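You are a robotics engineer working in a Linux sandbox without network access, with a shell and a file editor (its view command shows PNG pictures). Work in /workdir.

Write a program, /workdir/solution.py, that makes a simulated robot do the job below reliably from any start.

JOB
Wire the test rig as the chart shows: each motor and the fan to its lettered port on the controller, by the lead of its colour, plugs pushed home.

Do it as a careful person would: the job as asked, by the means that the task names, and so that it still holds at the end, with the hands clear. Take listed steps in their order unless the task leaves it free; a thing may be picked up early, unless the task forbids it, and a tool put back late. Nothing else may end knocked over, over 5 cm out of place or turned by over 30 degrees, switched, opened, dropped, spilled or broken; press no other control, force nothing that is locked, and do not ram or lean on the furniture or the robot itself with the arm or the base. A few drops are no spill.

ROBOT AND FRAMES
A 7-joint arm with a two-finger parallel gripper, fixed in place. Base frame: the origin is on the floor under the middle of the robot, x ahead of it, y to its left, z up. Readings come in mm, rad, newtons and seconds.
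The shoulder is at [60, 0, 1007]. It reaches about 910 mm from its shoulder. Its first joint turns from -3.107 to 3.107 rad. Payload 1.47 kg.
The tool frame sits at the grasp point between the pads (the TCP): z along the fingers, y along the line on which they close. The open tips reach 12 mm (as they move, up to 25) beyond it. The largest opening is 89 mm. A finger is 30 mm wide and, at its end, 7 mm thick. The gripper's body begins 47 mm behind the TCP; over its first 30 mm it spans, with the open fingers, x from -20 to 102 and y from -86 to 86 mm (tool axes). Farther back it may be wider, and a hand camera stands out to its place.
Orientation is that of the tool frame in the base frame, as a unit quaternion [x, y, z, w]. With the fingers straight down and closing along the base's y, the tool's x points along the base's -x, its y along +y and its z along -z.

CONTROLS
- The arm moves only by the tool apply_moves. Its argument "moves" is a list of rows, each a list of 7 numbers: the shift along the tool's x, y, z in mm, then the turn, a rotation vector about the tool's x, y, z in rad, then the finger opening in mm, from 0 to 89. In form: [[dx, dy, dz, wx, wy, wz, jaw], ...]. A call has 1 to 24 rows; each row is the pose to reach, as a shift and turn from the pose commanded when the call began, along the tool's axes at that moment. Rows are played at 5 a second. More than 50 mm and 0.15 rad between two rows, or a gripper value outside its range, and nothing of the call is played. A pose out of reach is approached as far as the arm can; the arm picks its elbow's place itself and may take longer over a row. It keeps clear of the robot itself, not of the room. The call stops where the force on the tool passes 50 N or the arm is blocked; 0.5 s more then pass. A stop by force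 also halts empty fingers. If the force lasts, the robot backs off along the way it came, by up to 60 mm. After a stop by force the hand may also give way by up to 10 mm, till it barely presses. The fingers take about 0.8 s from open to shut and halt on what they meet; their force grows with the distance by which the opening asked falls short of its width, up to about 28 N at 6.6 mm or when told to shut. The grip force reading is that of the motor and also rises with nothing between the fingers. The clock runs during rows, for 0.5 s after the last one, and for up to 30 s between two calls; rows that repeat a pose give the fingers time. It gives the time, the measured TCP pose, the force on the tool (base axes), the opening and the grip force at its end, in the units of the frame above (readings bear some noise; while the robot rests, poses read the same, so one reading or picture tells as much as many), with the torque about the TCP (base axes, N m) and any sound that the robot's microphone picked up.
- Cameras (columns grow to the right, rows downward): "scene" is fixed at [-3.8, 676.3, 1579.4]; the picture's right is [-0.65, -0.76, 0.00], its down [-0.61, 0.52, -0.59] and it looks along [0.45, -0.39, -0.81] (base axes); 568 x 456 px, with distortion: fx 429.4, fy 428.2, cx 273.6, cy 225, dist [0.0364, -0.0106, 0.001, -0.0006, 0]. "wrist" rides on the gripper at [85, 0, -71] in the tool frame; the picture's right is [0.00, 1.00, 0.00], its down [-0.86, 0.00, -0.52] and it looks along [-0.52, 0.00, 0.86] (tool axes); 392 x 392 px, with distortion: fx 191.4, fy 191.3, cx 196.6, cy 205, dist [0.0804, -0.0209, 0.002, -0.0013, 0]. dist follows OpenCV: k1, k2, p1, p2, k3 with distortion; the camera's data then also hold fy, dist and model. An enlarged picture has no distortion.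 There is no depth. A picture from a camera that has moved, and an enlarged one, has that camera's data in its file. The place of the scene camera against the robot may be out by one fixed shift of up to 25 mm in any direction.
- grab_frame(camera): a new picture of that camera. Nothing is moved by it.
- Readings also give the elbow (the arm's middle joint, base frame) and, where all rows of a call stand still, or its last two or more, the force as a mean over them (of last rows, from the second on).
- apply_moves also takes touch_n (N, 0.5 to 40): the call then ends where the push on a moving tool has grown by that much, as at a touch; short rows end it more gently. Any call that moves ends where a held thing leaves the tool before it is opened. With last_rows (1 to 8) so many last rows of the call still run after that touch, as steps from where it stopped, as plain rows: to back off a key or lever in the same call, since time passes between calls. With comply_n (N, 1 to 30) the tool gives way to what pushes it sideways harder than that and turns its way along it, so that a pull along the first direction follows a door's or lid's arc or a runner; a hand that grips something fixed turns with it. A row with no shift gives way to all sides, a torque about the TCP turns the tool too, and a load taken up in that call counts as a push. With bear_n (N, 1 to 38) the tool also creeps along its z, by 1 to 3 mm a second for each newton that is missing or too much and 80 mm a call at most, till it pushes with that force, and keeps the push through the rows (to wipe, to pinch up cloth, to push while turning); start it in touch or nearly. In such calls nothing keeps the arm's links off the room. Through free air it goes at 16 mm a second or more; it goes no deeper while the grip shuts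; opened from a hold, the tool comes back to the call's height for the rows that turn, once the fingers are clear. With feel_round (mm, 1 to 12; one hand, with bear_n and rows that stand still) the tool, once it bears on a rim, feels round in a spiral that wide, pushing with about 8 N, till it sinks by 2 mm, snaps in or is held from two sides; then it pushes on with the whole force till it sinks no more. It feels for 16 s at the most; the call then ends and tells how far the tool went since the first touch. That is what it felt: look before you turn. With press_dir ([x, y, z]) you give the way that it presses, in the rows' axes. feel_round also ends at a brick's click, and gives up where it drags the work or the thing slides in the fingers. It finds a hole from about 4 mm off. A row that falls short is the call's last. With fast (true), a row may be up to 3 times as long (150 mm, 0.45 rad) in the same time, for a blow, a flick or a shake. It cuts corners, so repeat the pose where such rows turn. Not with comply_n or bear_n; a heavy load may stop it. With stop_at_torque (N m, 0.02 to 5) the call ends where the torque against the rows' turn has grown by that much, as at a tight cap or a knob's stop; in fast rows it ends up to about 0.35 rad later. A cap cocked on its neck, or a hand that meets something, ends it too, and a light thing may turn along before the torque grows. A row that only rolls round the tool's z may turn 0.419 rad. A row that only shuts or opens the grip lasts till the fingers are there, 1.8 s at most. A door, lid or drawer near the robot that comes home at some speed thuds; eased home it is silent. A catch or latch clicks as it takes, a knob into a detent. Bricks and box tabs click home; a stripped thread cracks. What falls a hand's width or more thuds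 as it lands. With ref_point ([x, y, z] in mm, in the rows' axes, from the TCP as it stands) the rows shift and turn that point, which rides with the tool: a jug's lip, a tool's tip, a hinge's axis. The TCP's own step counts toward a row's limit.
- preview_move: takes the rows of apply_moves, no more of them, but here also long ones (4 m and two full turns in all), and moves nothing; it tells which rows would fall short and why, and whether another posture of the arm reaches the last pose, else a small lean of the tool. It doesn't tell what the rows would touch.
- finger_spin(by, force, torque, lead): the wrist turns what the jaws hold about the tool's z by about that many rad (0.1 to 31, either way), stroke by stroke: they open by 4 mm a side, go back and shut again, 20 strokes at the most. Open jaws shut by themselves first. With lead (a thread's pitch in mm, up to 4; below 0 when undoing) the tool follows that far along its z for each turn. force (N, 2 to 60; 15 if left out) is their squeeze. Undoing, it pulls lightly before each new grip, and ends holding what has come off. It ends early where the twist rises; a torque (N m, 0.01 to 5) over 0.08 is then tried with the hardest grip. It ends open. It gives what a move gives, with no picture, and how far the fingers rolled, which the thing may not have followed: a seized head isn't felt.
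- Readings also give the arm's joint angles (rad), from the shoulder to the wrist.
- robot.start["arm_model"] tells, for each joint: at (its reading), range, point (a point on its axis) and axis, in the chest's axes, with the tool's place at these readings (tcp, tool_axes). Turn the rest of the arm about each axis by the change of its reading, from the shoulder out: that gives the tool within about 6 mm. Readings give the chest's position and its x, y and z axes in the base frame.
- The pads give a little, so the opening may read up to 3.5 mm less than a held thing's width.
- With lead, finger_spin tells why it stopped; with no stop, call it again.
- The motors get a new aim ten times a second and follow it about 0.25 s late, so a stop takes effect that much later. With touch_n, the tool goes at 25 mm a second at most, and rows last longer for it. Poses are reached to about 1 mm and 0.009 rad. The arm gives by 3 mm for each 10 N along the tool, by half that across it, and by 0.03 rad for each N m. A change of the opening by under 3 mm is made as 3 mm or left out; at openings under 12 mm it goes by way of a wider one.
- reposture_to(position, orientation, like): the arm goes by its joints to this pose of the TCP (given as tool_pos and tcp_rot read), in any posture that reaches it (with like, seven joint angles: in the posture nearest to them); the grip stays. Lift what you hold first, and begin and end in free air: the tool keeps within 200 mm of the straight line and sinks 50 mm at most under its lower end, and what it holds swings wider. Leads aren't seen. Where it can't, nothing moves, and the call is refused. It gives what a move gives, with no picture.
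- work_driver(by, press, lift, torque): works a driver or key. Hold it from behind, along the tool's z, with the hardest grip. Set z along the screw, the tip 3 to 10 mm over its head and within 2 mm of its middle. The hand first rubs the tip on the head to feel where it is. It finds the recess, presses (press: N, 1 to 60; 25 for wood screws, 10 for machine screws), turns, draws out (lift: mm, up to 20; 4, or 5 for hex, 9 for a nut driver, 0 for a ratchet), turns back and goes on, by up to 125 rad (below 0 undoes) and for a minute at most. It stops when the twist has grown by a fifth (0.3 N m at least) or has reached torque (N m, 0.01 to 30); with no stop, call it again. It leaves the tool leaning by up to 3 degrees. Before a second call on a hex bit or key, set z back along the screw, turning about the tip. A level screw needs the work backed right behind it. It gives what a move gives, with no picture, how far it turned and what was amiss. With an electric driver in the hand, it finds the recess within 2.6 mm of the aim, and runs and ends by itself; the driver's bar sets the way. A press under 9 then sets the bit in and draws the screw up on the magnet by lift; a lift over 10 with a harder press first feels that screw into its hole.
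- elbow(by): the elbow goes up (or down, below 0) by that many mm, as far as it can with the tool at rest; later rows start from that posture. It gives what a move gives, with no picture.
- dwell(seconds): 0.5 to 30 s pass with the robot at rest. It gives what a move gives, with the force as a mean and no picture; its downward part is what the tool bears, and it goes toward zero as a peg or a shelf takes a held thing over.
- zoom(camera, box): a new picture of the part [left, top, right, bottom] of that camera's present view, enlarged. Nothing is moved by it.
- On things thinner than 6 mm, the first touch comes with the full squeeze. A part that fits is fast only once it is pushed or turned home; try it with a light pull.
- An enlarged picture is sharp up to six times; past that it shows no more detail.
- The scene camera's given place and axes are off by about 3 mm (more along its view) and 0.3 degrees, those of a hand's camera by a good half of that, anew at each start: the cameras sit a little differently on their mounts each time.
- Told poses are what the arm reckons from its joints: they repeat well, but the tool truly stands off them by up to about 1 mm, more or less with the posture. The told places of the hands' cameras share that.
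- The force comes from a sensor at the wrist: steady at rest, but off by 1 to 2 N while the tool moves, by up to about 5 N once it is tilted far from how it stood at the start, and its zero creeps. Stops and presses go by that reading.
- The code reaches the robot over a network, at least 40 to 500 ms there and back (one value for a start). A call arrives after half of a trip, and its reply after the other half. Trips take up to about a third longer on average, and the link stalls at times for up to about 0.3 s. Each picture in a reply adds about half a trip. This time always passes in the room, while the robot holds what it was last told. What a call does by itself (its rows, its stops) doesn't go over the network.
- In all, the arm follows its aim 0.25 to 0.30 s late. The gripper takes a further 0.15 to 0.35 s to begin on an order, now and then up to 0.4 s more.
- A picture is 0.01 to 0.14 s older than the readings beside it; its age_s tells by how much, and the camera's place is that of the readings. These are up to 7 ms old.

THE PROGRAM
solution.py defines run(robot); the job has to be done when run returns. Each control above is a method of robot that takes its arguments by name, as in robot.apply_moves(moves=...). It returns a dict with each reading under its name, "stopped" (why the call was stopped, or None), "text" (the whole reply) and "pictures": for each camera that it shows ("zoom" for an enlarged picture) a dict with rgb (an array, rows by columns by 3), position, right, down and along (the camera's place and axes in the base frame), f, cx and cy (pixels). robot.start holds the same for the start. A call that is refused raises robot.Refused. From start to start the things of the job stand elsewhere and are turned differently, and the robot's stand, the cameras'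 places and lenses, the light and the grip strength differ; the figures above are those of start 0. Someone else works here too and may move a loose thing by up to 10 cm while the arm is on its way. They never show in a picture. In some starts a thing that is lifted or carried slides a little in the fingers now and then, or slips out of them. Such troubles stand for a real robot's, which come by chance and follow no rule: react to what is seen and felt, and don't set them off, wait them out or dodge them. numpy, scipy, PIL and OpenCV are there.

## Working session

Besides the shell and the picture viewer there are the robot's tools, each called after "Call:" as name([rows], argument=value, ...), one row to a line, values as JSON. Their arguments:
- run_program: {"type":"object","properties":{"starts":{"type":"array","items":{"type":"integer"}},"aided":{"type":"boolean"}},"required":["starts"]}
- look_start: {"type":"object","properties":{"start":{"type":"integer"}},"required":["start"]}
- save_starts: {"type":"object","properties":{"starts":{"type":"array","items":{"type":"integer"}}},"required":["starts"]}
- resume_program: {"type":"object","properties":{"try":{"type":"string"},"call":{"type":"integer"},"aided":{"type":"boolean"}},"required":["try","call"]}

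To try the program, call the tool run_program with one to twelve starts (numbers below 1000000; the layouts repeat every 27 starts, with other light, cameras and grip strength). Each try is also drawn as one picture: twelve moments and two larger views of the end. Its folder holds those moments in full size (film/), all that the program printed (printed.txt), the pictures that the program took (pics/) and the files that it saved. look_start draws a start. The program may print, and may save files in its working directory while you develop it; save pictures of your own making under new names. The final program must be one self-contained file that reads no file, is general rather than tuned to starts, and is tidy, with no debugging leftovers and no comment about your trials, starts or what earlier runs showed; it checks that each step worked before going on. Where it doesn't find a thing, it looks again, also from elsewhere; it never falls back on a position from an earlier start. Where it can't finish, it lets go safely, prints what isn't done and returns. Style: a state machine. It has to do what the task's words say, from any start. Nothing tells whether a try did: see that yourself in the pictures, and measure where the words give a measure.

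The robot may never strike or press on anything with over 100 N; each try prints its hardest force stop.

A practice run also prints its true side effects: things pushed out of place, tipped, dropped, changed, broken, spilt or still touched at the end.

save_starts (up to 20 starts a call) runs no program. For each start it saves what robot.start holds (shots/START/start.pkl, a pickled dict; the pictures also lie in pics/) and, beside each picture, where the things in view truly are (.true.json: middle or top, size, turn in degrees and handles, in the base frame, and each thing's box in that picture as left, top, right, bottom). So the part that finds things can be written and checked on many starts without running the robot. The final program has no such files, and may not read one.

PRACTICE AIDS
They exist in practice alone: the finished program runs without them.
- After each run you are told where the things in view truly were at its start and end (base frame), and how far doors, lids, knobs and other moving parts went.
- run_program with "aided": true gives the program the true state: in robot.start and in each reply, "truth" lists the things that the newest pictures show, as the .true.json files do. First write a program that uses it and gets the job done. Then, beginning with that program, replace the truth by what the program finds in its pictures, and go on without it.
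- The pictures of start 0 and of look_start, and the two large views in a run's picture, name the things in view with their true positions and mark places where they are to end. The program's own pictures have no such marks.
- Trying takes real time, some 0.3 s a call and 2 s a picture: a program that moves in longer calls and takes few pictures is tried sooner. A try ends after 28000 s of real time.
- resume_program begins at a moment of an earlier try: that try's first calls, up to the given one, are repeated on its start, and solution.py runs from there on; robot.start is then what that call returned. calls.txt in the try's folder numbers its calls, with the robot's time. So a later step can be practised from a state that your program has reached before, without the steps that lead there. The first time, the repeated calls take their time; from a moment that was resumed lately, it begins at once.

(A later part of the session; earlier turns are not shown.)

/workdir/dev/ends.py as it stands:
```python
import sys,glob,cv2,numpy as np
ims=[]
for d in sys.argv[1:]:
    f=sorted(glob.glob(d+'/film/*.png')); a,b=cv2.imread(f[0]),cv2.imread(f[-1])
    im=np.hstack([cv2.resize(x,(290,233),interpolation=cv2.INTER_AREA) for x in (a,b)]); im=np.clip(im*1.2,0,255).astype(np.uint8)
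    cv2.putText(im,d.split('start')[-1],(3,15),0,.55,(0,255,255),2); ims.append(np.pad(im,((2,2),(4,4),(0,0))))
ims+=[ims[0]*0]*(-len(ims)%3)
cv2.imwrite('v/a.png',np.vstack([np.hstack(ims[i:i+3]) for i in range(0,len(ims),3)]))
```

Call:
run_program(starts=[184,1022,186,187,188,192,196])

```text
start 184: the program ran to its end; ended at 711 s after 451 calls; force stops 0; side effects: none; picture: runs/064_start184/film.png
truly, at the start (base frame, mm): red lead middle [382.0, 319.0, 742.0]; red plug middle [224.0, 522.0, 746.0], turned 38.0 degrees; red plug middle [539.0, 117.0, 746.0], turned -142.0 degrees; green lead middle [217.0, 453.0, 743.0]; green plug middle [146.0, 618.0, 746.0], turned 23.0 degrees; green plug middle [288.0, 289.0, 746.0], turned -157.0 degrees; blue lead middle [636.0, 81.0, 743.0]; blue plug middle [511.0, 209.0, 746.0], turned 45.0 degrees; blue plug middle [762.0, -46.0, 746.0], turned -135.0 degrees; yellow lead middle [575.0, 395.0, 743.0]; yellow plug middle [380.0, 561.0, 746.0], turned 50.0 degrees; yellow plug middle [771.0, 229.0, 746.0], turned -130.0 degrees; white lead middle [553.0, 466.0, 742.0]; white plug middle [328.0, 636.0, 746.0], turned 53.0 degrees; white plug middle [777.0, 295.0, 746.0], turned -127.0 degrees
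truly, at the end (base frame, mm): red lead middle [296.0, 342.0, 755.0]; red plug middle [260.0, 528.0, 781.0], turned -44.0 degrees; red plug middle [483.0, 306.0, 781.0], turned -45.0 degrees; green lead middle [296.0, 365.0, 764.0]; green plug middle [320.0, 469.0, 781.0], turned -45.0 degrees; green plug middle [398.0, 391.0, 780.0], turned -45.0 degrees; blue lead middle [488.0, 170.0, 762.0]; blue plug middle [511.0, 278.0, 780.0], turned -46.0 degrees; blue plug middle [589.0, 200.0, 780.0], turned -44.0 degrees; yellow lead middle [464.0, 174.0, 756.0]; yellow plug middle [649.0, 140.0, 780.0], turned -45.0 degrees; yellow plug middle [426.0, 363.0, 780.0], turned -45.0 degrees; white lead middle [497.0, 143.0, 759.0]; white plug middle [455.0, 335.0, 780.0], turned -46.0 degrees; white plug middle [713.0, 77.0, 780.0], turned -45.0 degrees

start 1022: the program ran to its end; ended at 988 s after 557 calls; force stops 0; side effects: none; picture: runs/064_start1022/film.png
truly, at the start (base frame, mm): red lead middle [307.0, 341.0, 743.0]; red plug middle [108.0, 503.0, 746.0], turned 50.0 degrees; red plug middle [508.0, 182.0, 746.0], turned -128.0 degrees; green lead middle [158.0, 459.0, 743.0]; green plug middle [4.0, 550.0, 746.0], turned 59.0 degrees; green plug middle [312.0, 367.0, 746.0], turned -121.0 degrees; blue lead middle [533.0, 109.0, 743.0]; blue plug middle [408.0, 237.0, 746.0], turned 46.0 degrees; blue plug middle [652.0, -25.0, 746.0], turned -141.0 degrees; yellow lead middle [539.0, 398.0, 743.0]; yellow plug middle [346.0, 567.0, 746.0], turned 49.0 degrees; yellow plug middle [732.0, 229.0, 746.0], turned -131.0 degrees; white lead middle [603.0, 407.0, 744.0]; white plug middle [424.0, 623.0, 747.0], turned 47.0 degrees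; white plug middle [786.0, 194.0, 746.0], turned -139.0 degrees; wiring chart middle [707.0, 507.0, 873.0], turned -32.0 degrees
truly, at the end (base frame, mm): red lead middle [261.0, 307.0, 753.0]; red plug middle [448.0, 271.0, 780.0], turned -45.0 degrees; red plug middle [225.0, 493.0, 780.0], turned -45.0 degrees; green lead middle [264.0, 329.0, 760.0]; green plug middle [285.0, 433.0, 780.0], turned -45.0 degrees; green plug middle [363.0, 355.0, 781.0], turned -45.0 degrees; blue lead middle [454.0, 139.0, 759.0]; blue plug middle [554.0, 165.0, 780.0], turned -45.0 degrees; blue plug middle [476.0, 242.0, 780.0], turned -45.0 degrees; yellow lead middle [425.0, 144.0, 755.0]; yellow plug middle [391.0, 327.0, 780.0], turned -45.0 degrees; yellow plug middle [614.0, 105.0, 781.0], turned -45.0 degrees; white lead middle [468.0, 103.0, 757.0]; white plug middle [678.0, 41.0, 780.0], turned 135.0 degrees; white plug middle [420.0, 299.0, 780.0], turned -45.0 degrees

start 186: the program ran to its end; ended at 813 s after 459 calls; force stops 0; side effects: none; picture: runs/064_start186/film.png
truly, at the start (base frame, mm): red lead middle [471.0, 243.0, 742.0]; red plug middle [271.0, 403.0, 746.0], turned 51.0 degrees; red plug middle [672.0, 83.0, 746.0], turned -129.0 degrees; green lead middle [316.0, 399.0, 743.0]; green plug middle [182.0, 518.0, 746.0], turned 48.0 degrees; green plug middle [448.0, 279.0, 746.0], turned -132.0 degrees; blue lead middle [491.0, 128.0, 743.0]; blue plug middle [341.0, 226.0, 746.0], turned 57.0 degrees; blue plug middle [641.0, 31.0, 746.0], turned -123.0 degrees; yellow lead middle [586.0, 375.0, 743.0]; yellow plug middle [408.0, 559.0, 746.0], turned 44.0 degrees; yellow plug middle [765.0, 191.0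, 746.0], turned -136.0 degrees; white lead middle [526.0, 497.0, 742.0]; white plug middle [316.0, 685.0, 746.0], turned 48.0 degrees; white plug middle [736.0, 309.0, 746.0], turned -132.0 degrees; wiring chart middle [709.0, 571.0, 873.0], turned -53.0 degrees
truly, at the end (base frame, mm): red lead middle [357.0, 301.0, 754.0]; red plug middle [296.0, 493.0, 780.0], turned -43.0 degrees; red plug middle [518.0, 270.0, 781.0], turned -44.0 degrees; green lead middle [330.0, 328.0, 762.0]; green plug middle [433.0, 356.0, 780.0], turned -45.0 degrees; green plug middle [355.0, 433.0, 781.0], turned -45.0 degrees; blue lead middle [511.0, 154.0, 760.0]; blue plug middle [546.0, 243.0, 780.0], turned -46.0 degrees; blue plug middle [624.0, 165.0, 780.0], turned -45.0 degrees; yellow lead middle [495.0, 147.0, 755.0]; yellow plug middle [462.0, 327.0, 781.0], turned -44.0 degrees; yellow plug middle [684.0, 104.0, 781.0], turned -46.0 degrees; white lead middle [536.0, 105.0, 754.0]; white plug middle [490.0, 299.0, 780.0], turned -45.0 degrees; white plug middle [748.0, 41.0, 781.0], turned -45.0 degrees

start 187: the program ran to its end; ended at 854 s after 582 calls; force stops 0; side effects: none; picture: runs/064_start187/film.png
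truly, at the start (base frame, mm): red lead middle [493.0, -62.0, 743.0]; red plug middle [475.0, 194.0, 746.0], turned 2.0 degrees; red plug middle [519.0, -317.0, 750.0], turned -172.0 degrees; green lead middle [529.0, 237.0, 744.0]; green plug middle [595.0, 403.0, 746.0], turned -20.0 degrees; green plug middle [449.0, 78.0, 747.0], turned 151.0 degrees; blue lead middle [525.0, -333.0, 743.0]; blue plug middle [468.0, -163.0, 746.0], turned 18.0 degrees; blue plug middle [579.0, -504.0, 746.0], turned -162.0 degrees; yellow lead middle [768.0, 4.0, 743.0]; yellow plug middle [800.0, 258.0, 746.0], turned -7.0 degrees; yellow plug middle [736.0, -251.0, 746.0], turned 173.0 degrees; white lead middle [827.0, -37.0, 742.0]; white plug middle [872.0, 242.0, 746.0], turned -9.0 degrees; white plug middle [782.0, -315.0, 746.0], turned 171.0 degrees
truly, at the end (base frame, mm): red lead middle [504.0, 72.0, 754.0]; red plug middle [608.0, 240.0, 780.0], turned -89.0 degrees; red plug middle [608.0, -75.0, 780.0], turned -90.0 degrees; green lead middle [518.0, 100.0, 761.0]; green plug middle [608.0, 155.0, 780.0], turned -90.0 degrees; green plug middle [608.0, 45.0, 780.0], turned -90.0 degrees; blue lead middle [529.0, -136.0, 763.0]; blue plug middle [608.0, -114.0, 780.0], turned -91.0 degrees; blue plug middle [608.0, -225.0, 780.0], turned -91.0 degrees; yellow lead middle [502.0, -158.0, 755.0]; yellow plug middle [608.0, -310.0, 780.0], turned -90.0 degrees; yellow plug middle [608.0, 5.0, 780.0], turned -90.0 degrees; white lead middle [496.0, -210.0, 755.0]; white plug middle [609.0, -400.0, 780.0], turned -90.0 degrees; white plug middle [608.0, -35.0, 780.0], turned -90.0 degrees
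Setback in hoist: stopped in row 5: the held thing left the tool; the commanded pose is now the measured one
Setback in pick: there is no room for the fingers
Setback in pick: there is no room for the fingers
Setback in pick: there is no room for the fingers

start 188: the program ran to its end; ended at 735 s after 462 calls; force stops 0; side effects: none; picture: runs/064_start188/film.png
truly, at the start (base frame, mm): red lead middle [381.0, -126.0, 742.0]; red plug middle [405.0, 129.0, 746.0], turned -5.0 degrees; red plug middle [357.0, -382.0, 746.0], turned 175.0 degrees; green lead middle [360.0, 39.0, 743.0]; green plug middle [364.0, 218.0, 746.0], turned -1.0 degrees; green plug middle [356.0, -140.0, 746.0], turned 179.0 degrees; blue lead middle [475.0, -458.0, 743.0]; blue plug middle [492.0, -280.0, 746.0], turned -5.0 degrees; blue plug middle [458.0, -637.0, 746.0], turned 175.0 degrees; yellow lead middle [707.0, -199.0, 743.0]; yellow plug middle [733.0, 56.0, 746.0], turned -6.0 degrees; yellow plug middle [674.0, -454.0, 746.0], turned 170.0 degrees; white lead middle [696.0, -108.0, 742.0]; white plug middle [712.0, 174.0, 746.0], turned -3.0 degrees; white plug middle [673.0, -389.0, 746.0], turned 173.0 degrees
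truly, at the end (base frame, mm): red lead middle [401.0, -66.0, 755.0]; red plug middle [508.0, 90.0, 780.0], turned -89.0 degrees; red plug middle [508.0, -225.0, 780.0], turned -90.0 degrees; green lead middle [417.0, -51.0, 764.0]; green plug middle [508.0, 5.0, 781.0], turned -90.0 degrees; green plug middle [508.0, -105.0, 780.0], turned -90.0 degrees; blue lead middle [419.0, -322.0, 760.0]; blue plug middle [508.0, -375.0, 781.0], turned -90.0 degrees; blue plug middle [508.0, -265.0, 781.0], turned -90.0 degrees; yellow lead middle [404.0, -299.0, 755.0]; yellow plug middle [508.0, -145.0, 780.0], turned -89.0 degrees; yellow plug middle [508.0, -459.0, 781.0], turned -91.0 degrees; white lead middle [404.0, -351.0, 756.0]; white plug middle [508.0, -185.0, 780.0], turned -90.0 degrees; white plug middle [509.0, -550.0, 780.0], turned -90.0 degrees

start 192: the program ran to its end; ended at 769 s after 498 calls; force stops 0; side effects: none; picture: runs/064_start192/film.png
truly, at the start (base frame, mm): red lead middle [439.0, 274.0, 742.0]; red plug middle [278.0, 474.0, 746.0], turned 40.0 degrees; red plug middle [606.0, 79.0, 746.0], turned -138.0 degrees; green lead middle [352.0, 335.0, 744.0]; green plug middle [206.0, 439.0, 746.0], turned 55.0 degrees; green plug middle [498.0, 233.0, 747.0], turned -122.0 degrees; blue lead middle [518.0, 134.0, 743.0]; blue plug middle [394.0, 263.0, 746.0], turned 44.0 degrees; blue plug middle [643.0, 6.0, 746.0], turned -136.0 degrees; yellow lead middle [660.0, 321.0, 743.0]; yellow plug middle [462.0, 485.0, 746.0], turned 52.0 degrees; yellow plug middle [853.0, 152.0, 746.0], turned -132.0 degrees; white lead middle [477.0, 495.0, 742.0]; white plug middle [292.0, 707.0, 746.0], turned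 41.0 degrees; white plug middle [663.0, 284.0, 746.0], turned -139.0 degrees
truly, at the end (base frame, mm): red lead middle [331.0, 309.0, 754.0]; red plug middle [295.0, 493.0, 781.0], turned -45.0 degrees; red plug middle [518.0, 271.0, 780.0], turned -45.0 degrees; green lead middle [330.0, 329.0, 761.0]; green plug middle [433.0, 355.0, 781.0], turned -45.0 degrees; green plug middle [355.0, 434.0, 780.0], turned -45.0 degrees; blue lead middle [522.0, 135.0, 763.0]; blue plug middle [546.0, 243.0, 780.0], turned -46.0 degrees; blue plug middle [624.0, 165.0, 780.0], turned -45.0 degrees; yellow lead middle [495.0, 146.0, 754.0]; yellow plug middle [462.0, 327.0, 780.0], turned -45.0 degrees; yellow plug middle [684.0, 105.0, 780.0], turned -45.0 degrees; white lead middle [534.0, 106.0, 756.0]; white plug middle [490.0, 299.0, 780.0], turned -45.0 degrees; white plug middle [748.0, 41.0, 780.0], turned -45.0 degrees

start 196: the program ran to its end; ended at 644 s after 462 calls; force stops 0; side effects: none; picture: runs/064_start196/film.png
truly, at the start (base frame, mm): red lead middle [475.0, -91.0, 742.0]; red plug middle [487.0, 165.0, 746.0], turned -3.0 degrees; red plug middle [463.0, -347.0, 746.0], turned 177.0 degrees; green lead middle [402.0, 8.0, 743.0]; green plug middle [408.0, -170.0, 746.0], turned -178.0 degrees; blue lead middle [388.0, -334.0, 743.0]; blue plug middle [354.0, -158.0, 746.0], turned 11.0 degrees; blue plug middle [423.0, -510.0, 746.0], turned -169.0 degrees; yellow lead middle [625.0, -199.0, 743.0]; yellow plug middle [627.0, 58.0, 746.0], turned 0.0 degrees; yellow plug middle [623.0, -455.0, 746.0], turned 180.0 degrees; white lead middle [693.0, -172.0, 742.0]; white plug middle [703.0, 110.0, 746.0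], turned -2.0 degrees; white plug middle [682.0, -453.0, 746.0], turned 178.0 degrees
truly, at the end (base frame, mm): red lead middle [415.0, -88.0, 754.0]; red plug middle [508.0, 90.0, 780.0], turned -89.0 degrees; red plug middle [508.0, -225.0, 781.0], turned -90.0 degrees; green lead middle [418.0, -51.0, 763.0]; green plug middle [508.0, 5.0, 780.0], turned -90.0 degrees; green plug middle [508.0, -105.0, 780.0], turned -90.0 degrees; blue lead middle [421.0, -301.0, 760.0]; blue plug middle [508.0, -265.0, 780.0], turned -91.0 degrees; blue plug middle [508.0, -375.0, 780.0], turned -90.0 degrees; yellow lead middle [404.0, -294.0, 755.0]; yellow plug middle [508.0, -145.0, 780.0], turned -90.0 degrees; yellow plug middle [508.0, -460.0, 781.0], turned -91.0 degrees; white lead middle [403.0, -354.0, 754.0]; white plug middle [508.0, -185.0, 780.0], turned -90.0 degrees; white plug middle [508.0, -550.0, 780.0], turned -90.0 degrees
```

```bash
cd /workdir && md5sum solution.py /tmp/final_b.py && python3 dev/ends.py runs/063_* runs/064_* ; ls runs | tail -20; ls runs/064_start1022
```

```text
57829a19d8d72a6826af0f65b447b0a0  solution.py
57829a19d8d72a6826af0f65b447b0a0  /tmp/final_b.py
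062_start171
062_start172
062_start173
062_start174
062_start175
063_start176
063_start177
063_start178
063_start179
063_start180
063_start181
063_start182
063_start183
064_start1022
064_start184
064_start186
064_start187
064_start188
064_start192
064_start196
calls.txt
film
film.png
pics
printed.txt
solution.py
```

View /workdir/v/a.png

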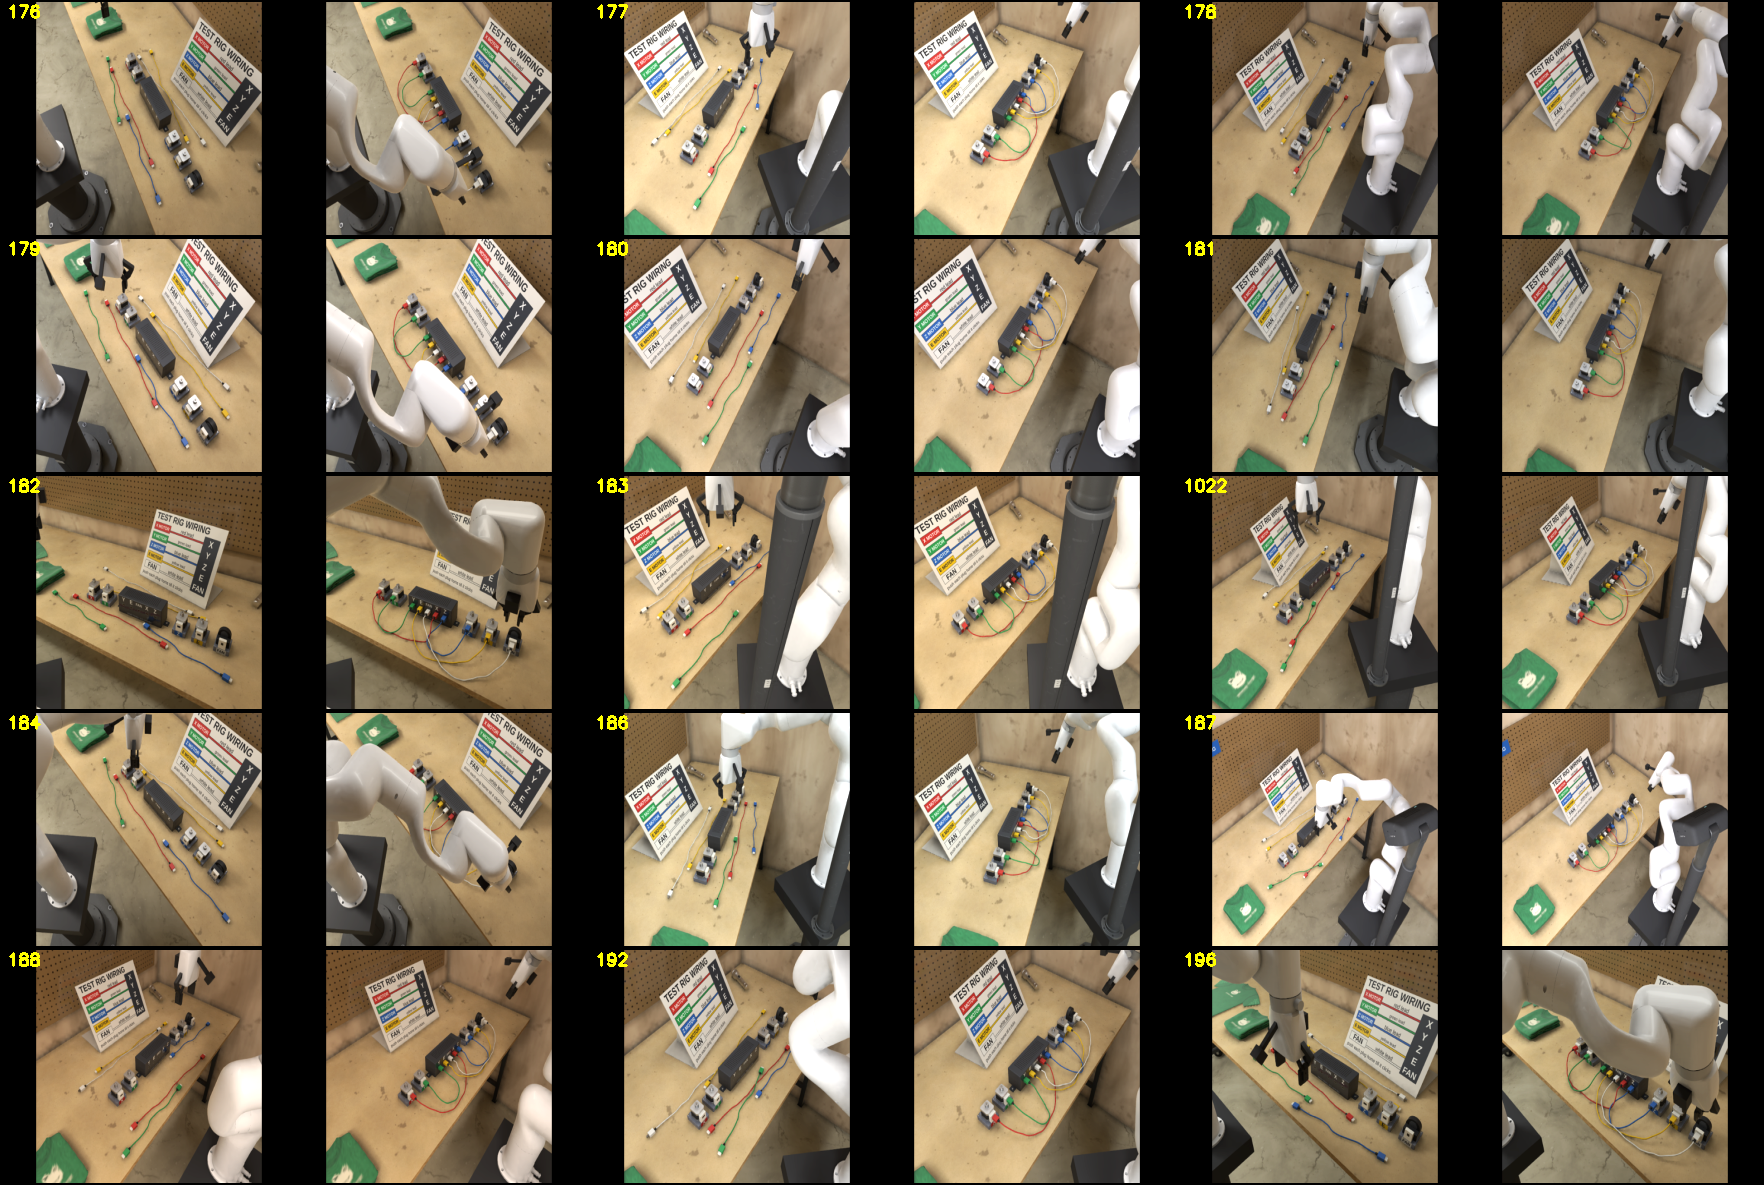

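View /workdir/runs/064_start1022/film.png

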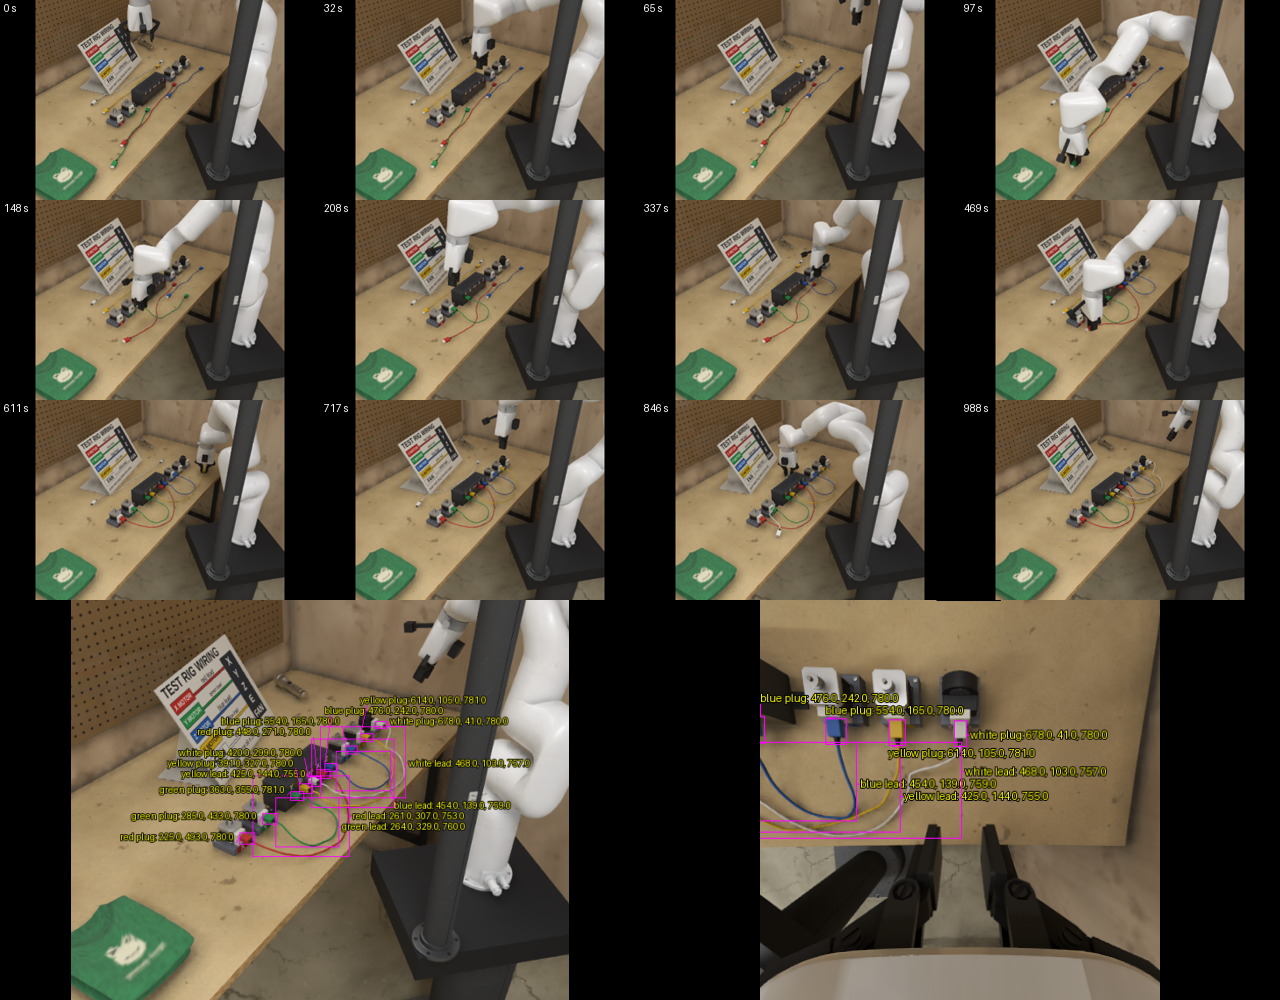

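```bash
cd /workdir && cat runs/064_start1022/printed.txt; ls runs/064_start1022/film; cat dev/ends.py
```

```text
00_0s.png
01_32s.png
02_65s.png
03_97s.png
04_148s.png
05_208s.png
06_337s.png
07_469s.png
08_611s.png
09_717s.png
10_846s.png
11_988s.png
import sys,glob,cv2,numpy as np
ims=[]
for d in sys.argv[1:]:
    f=sorted(glob.glob(d+'/film/*.png')); a,b=cv2.imread(f[0]),cv2.imread(f[-1])
    im=np.hstack([cv2.resize(x,(290,233),interpolation=cv2.INTER_AREA) for x in (a,b)]); im=np.clip(im*1.2,0,255).astype(np.uint8)
    cv2.putText(im,d.split('start')[-1],(3,15),0,.55,(0,255,255),2); ims.append(np.pad(im,((2,2),(4,4),(0,0))))
ims+=[ims[0]*0]*(-len(ims)%3)
cv2.imwrite('v/a.png',np.vstack([np.hstack(ims[i:i+3]) for i in range(0,len(ims),3)]))
```

```bash
cd /workdir && ls runs/064_start1022/pics | head -20; cat runs/064_start1022/pics/000_scene.json 2>/dev/null | head -60; python3 - <<'E'
import cv2,numpy as np
a=cv2.imread('runs/064_start1022/film/00_0s.png');b=cv2.imread('runs/064_start1022/film/11_988s.png')
print(a.shape,b.shape)
def c(x):
    return cv2.resize(np.clip(x[20:260,80:320]*1.3,0,255).astype(np.uint8),None,fx=4,fy=4,interpolation=cv2.INTER_CUBIC)
cv2.imwrite('v/chart1022.png',np.hstack([c(a),c(b)]))
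E
```

```text
000_scene.json
000_scene.png
000_wrist.json
000_wrist.png
001_scene.json
001_scene.png
004_wrist.json
004_wrist.png
007_zoom.json
007_zoom.png
009_zoom.json
009_zoom.png
011_zoom.json
011_zoom.png
014_zoom.json
014_zoom.png
016_zoom.json
016_zoom.png
019_zoom.json
019_zoom.png
{"position": [-721.1, 534.5, 1558.8], "right": [-0.1954, -0.9807, 0.0], "down": [-0.5737, 0.1143, -0.8111], "along": [0.7955, -0.1585, -0.5849], "f": 617.6, "cx": 273.6, "cy": 225.0, "fy": 616.0, "dist": [0.0364, -0.0106, 0.001, -0.0006, 0], "model": "radial", "age_s": 0.046}(400, 640, 3) (400, 640, 3)
```

View /workdir/v/chart1022.png

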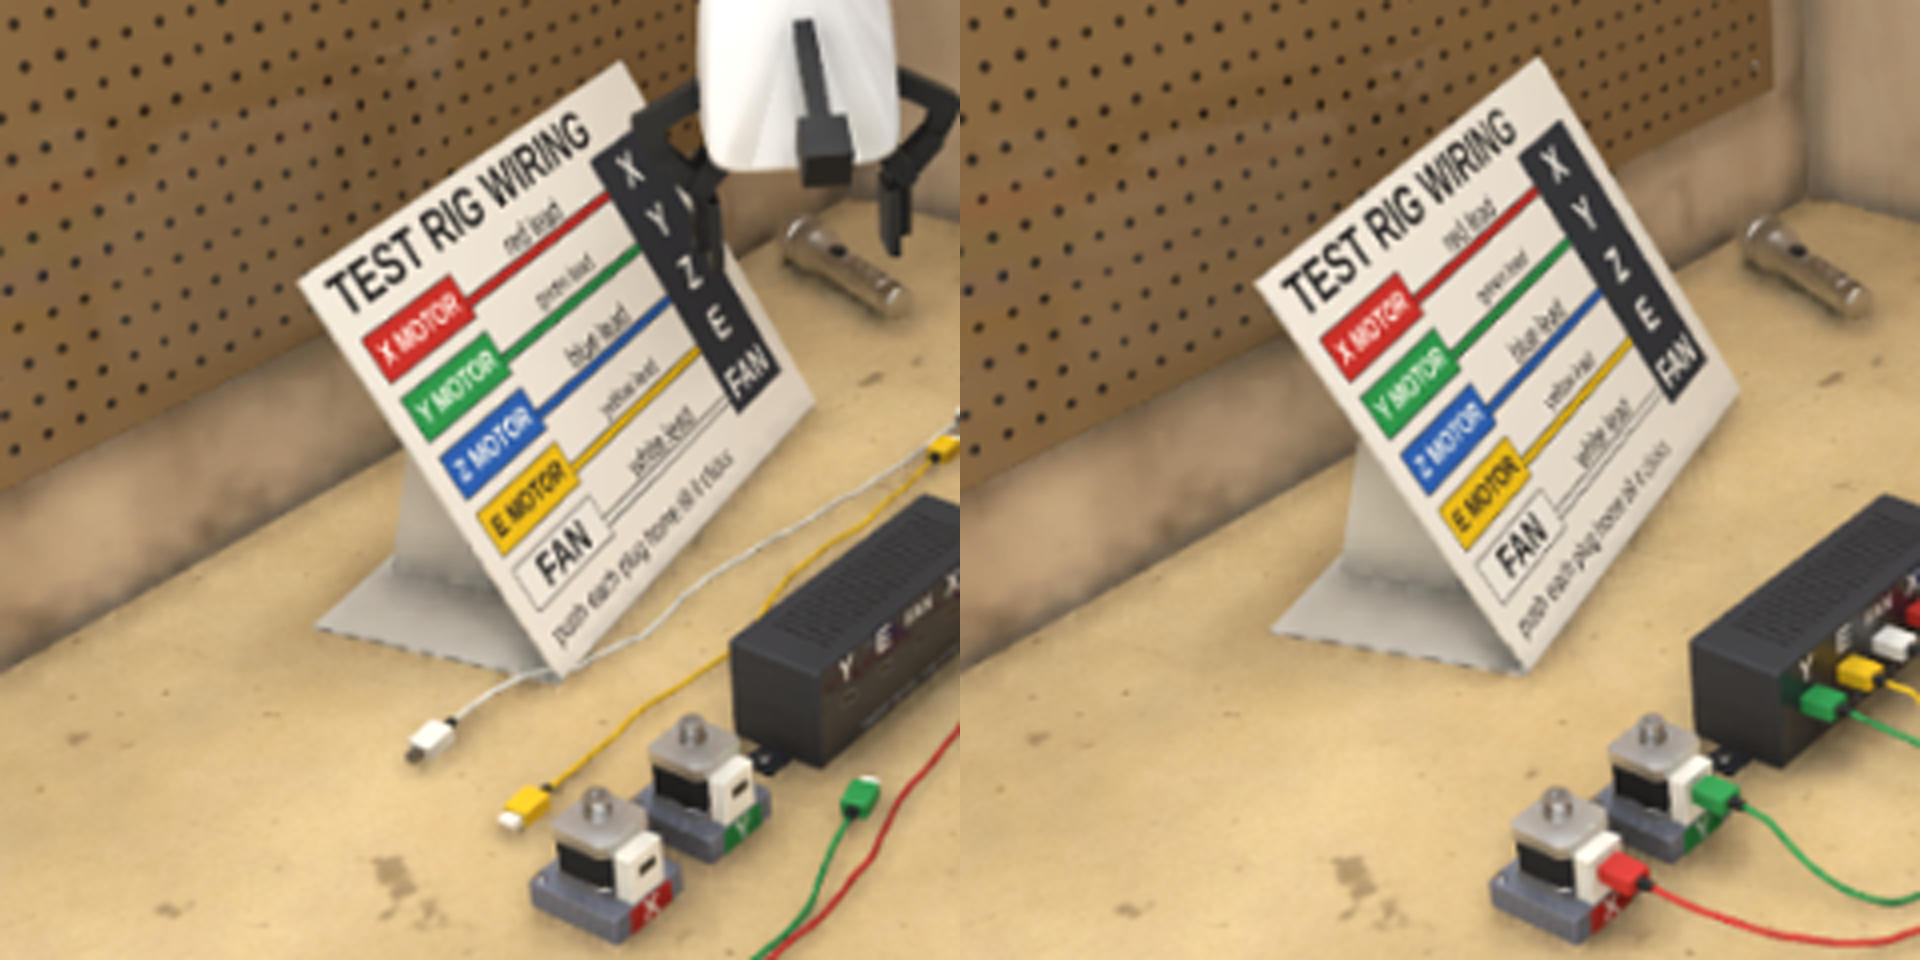

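```bash
cd /workdir && python3 - <<'E'
import json,numpy as np
c=json.load(open('runs/064_start1022/pics/000_scene.json'))
P,r,d,a=[np.array(c[k]) for k in('position','right','down','along')]
s=400/456
def w(p,z=752):
    u=(p[0]/4+80-71)/s; v=(p[1]/4+20)/s
    ray=a+r*(u-c['cx'])/c['f']+d*(v-c['cy'])/c['fy']
    return (P+ray*(z-P[2])/ray[2])[:2]
B=[w(p) for p in[(560,680),(815,405),(317,627)]]
A=[w(p) for p in[(567,672),(780,395),(312,631)]]
for b,x in zip(B,A): print(b.round(),x.round(),round(float(np.linalg.norm(b-x)),1))
ang=lambda Q:np.degrees(np.arctan2(*(Q[1]-Q[0])[::-1]))
print('turn',ang(A)-ang(B),'middle',np.linalg.norm((A[1]+A[2])/2-(B[1]+B[2])/2))
E
md5sum solution.py runs/064_start1022/solution.py runs/063_start176/solution.py runs/062_start171/solution.py
```

```text
[454. 541.] [463. 536.] 9.7
[798. 320.] [820. 344.] 33.3
[549. 697.] [545. 701.] 5.3
turn 4.609062967939014 middle 16.576095033555486
57829a19d8d72a6826af0f65b447b0a0  solution.py
57829a19d8d72a6826af0f65b447b0a0  runs/064_start1022/solution.py
57829a19d8d72a6826af0f65b447b0a0  runs/063_start176/solution.py
57829a19d8d72a6826af0f65b447b0a0  runs/062_start171/solution.py
```

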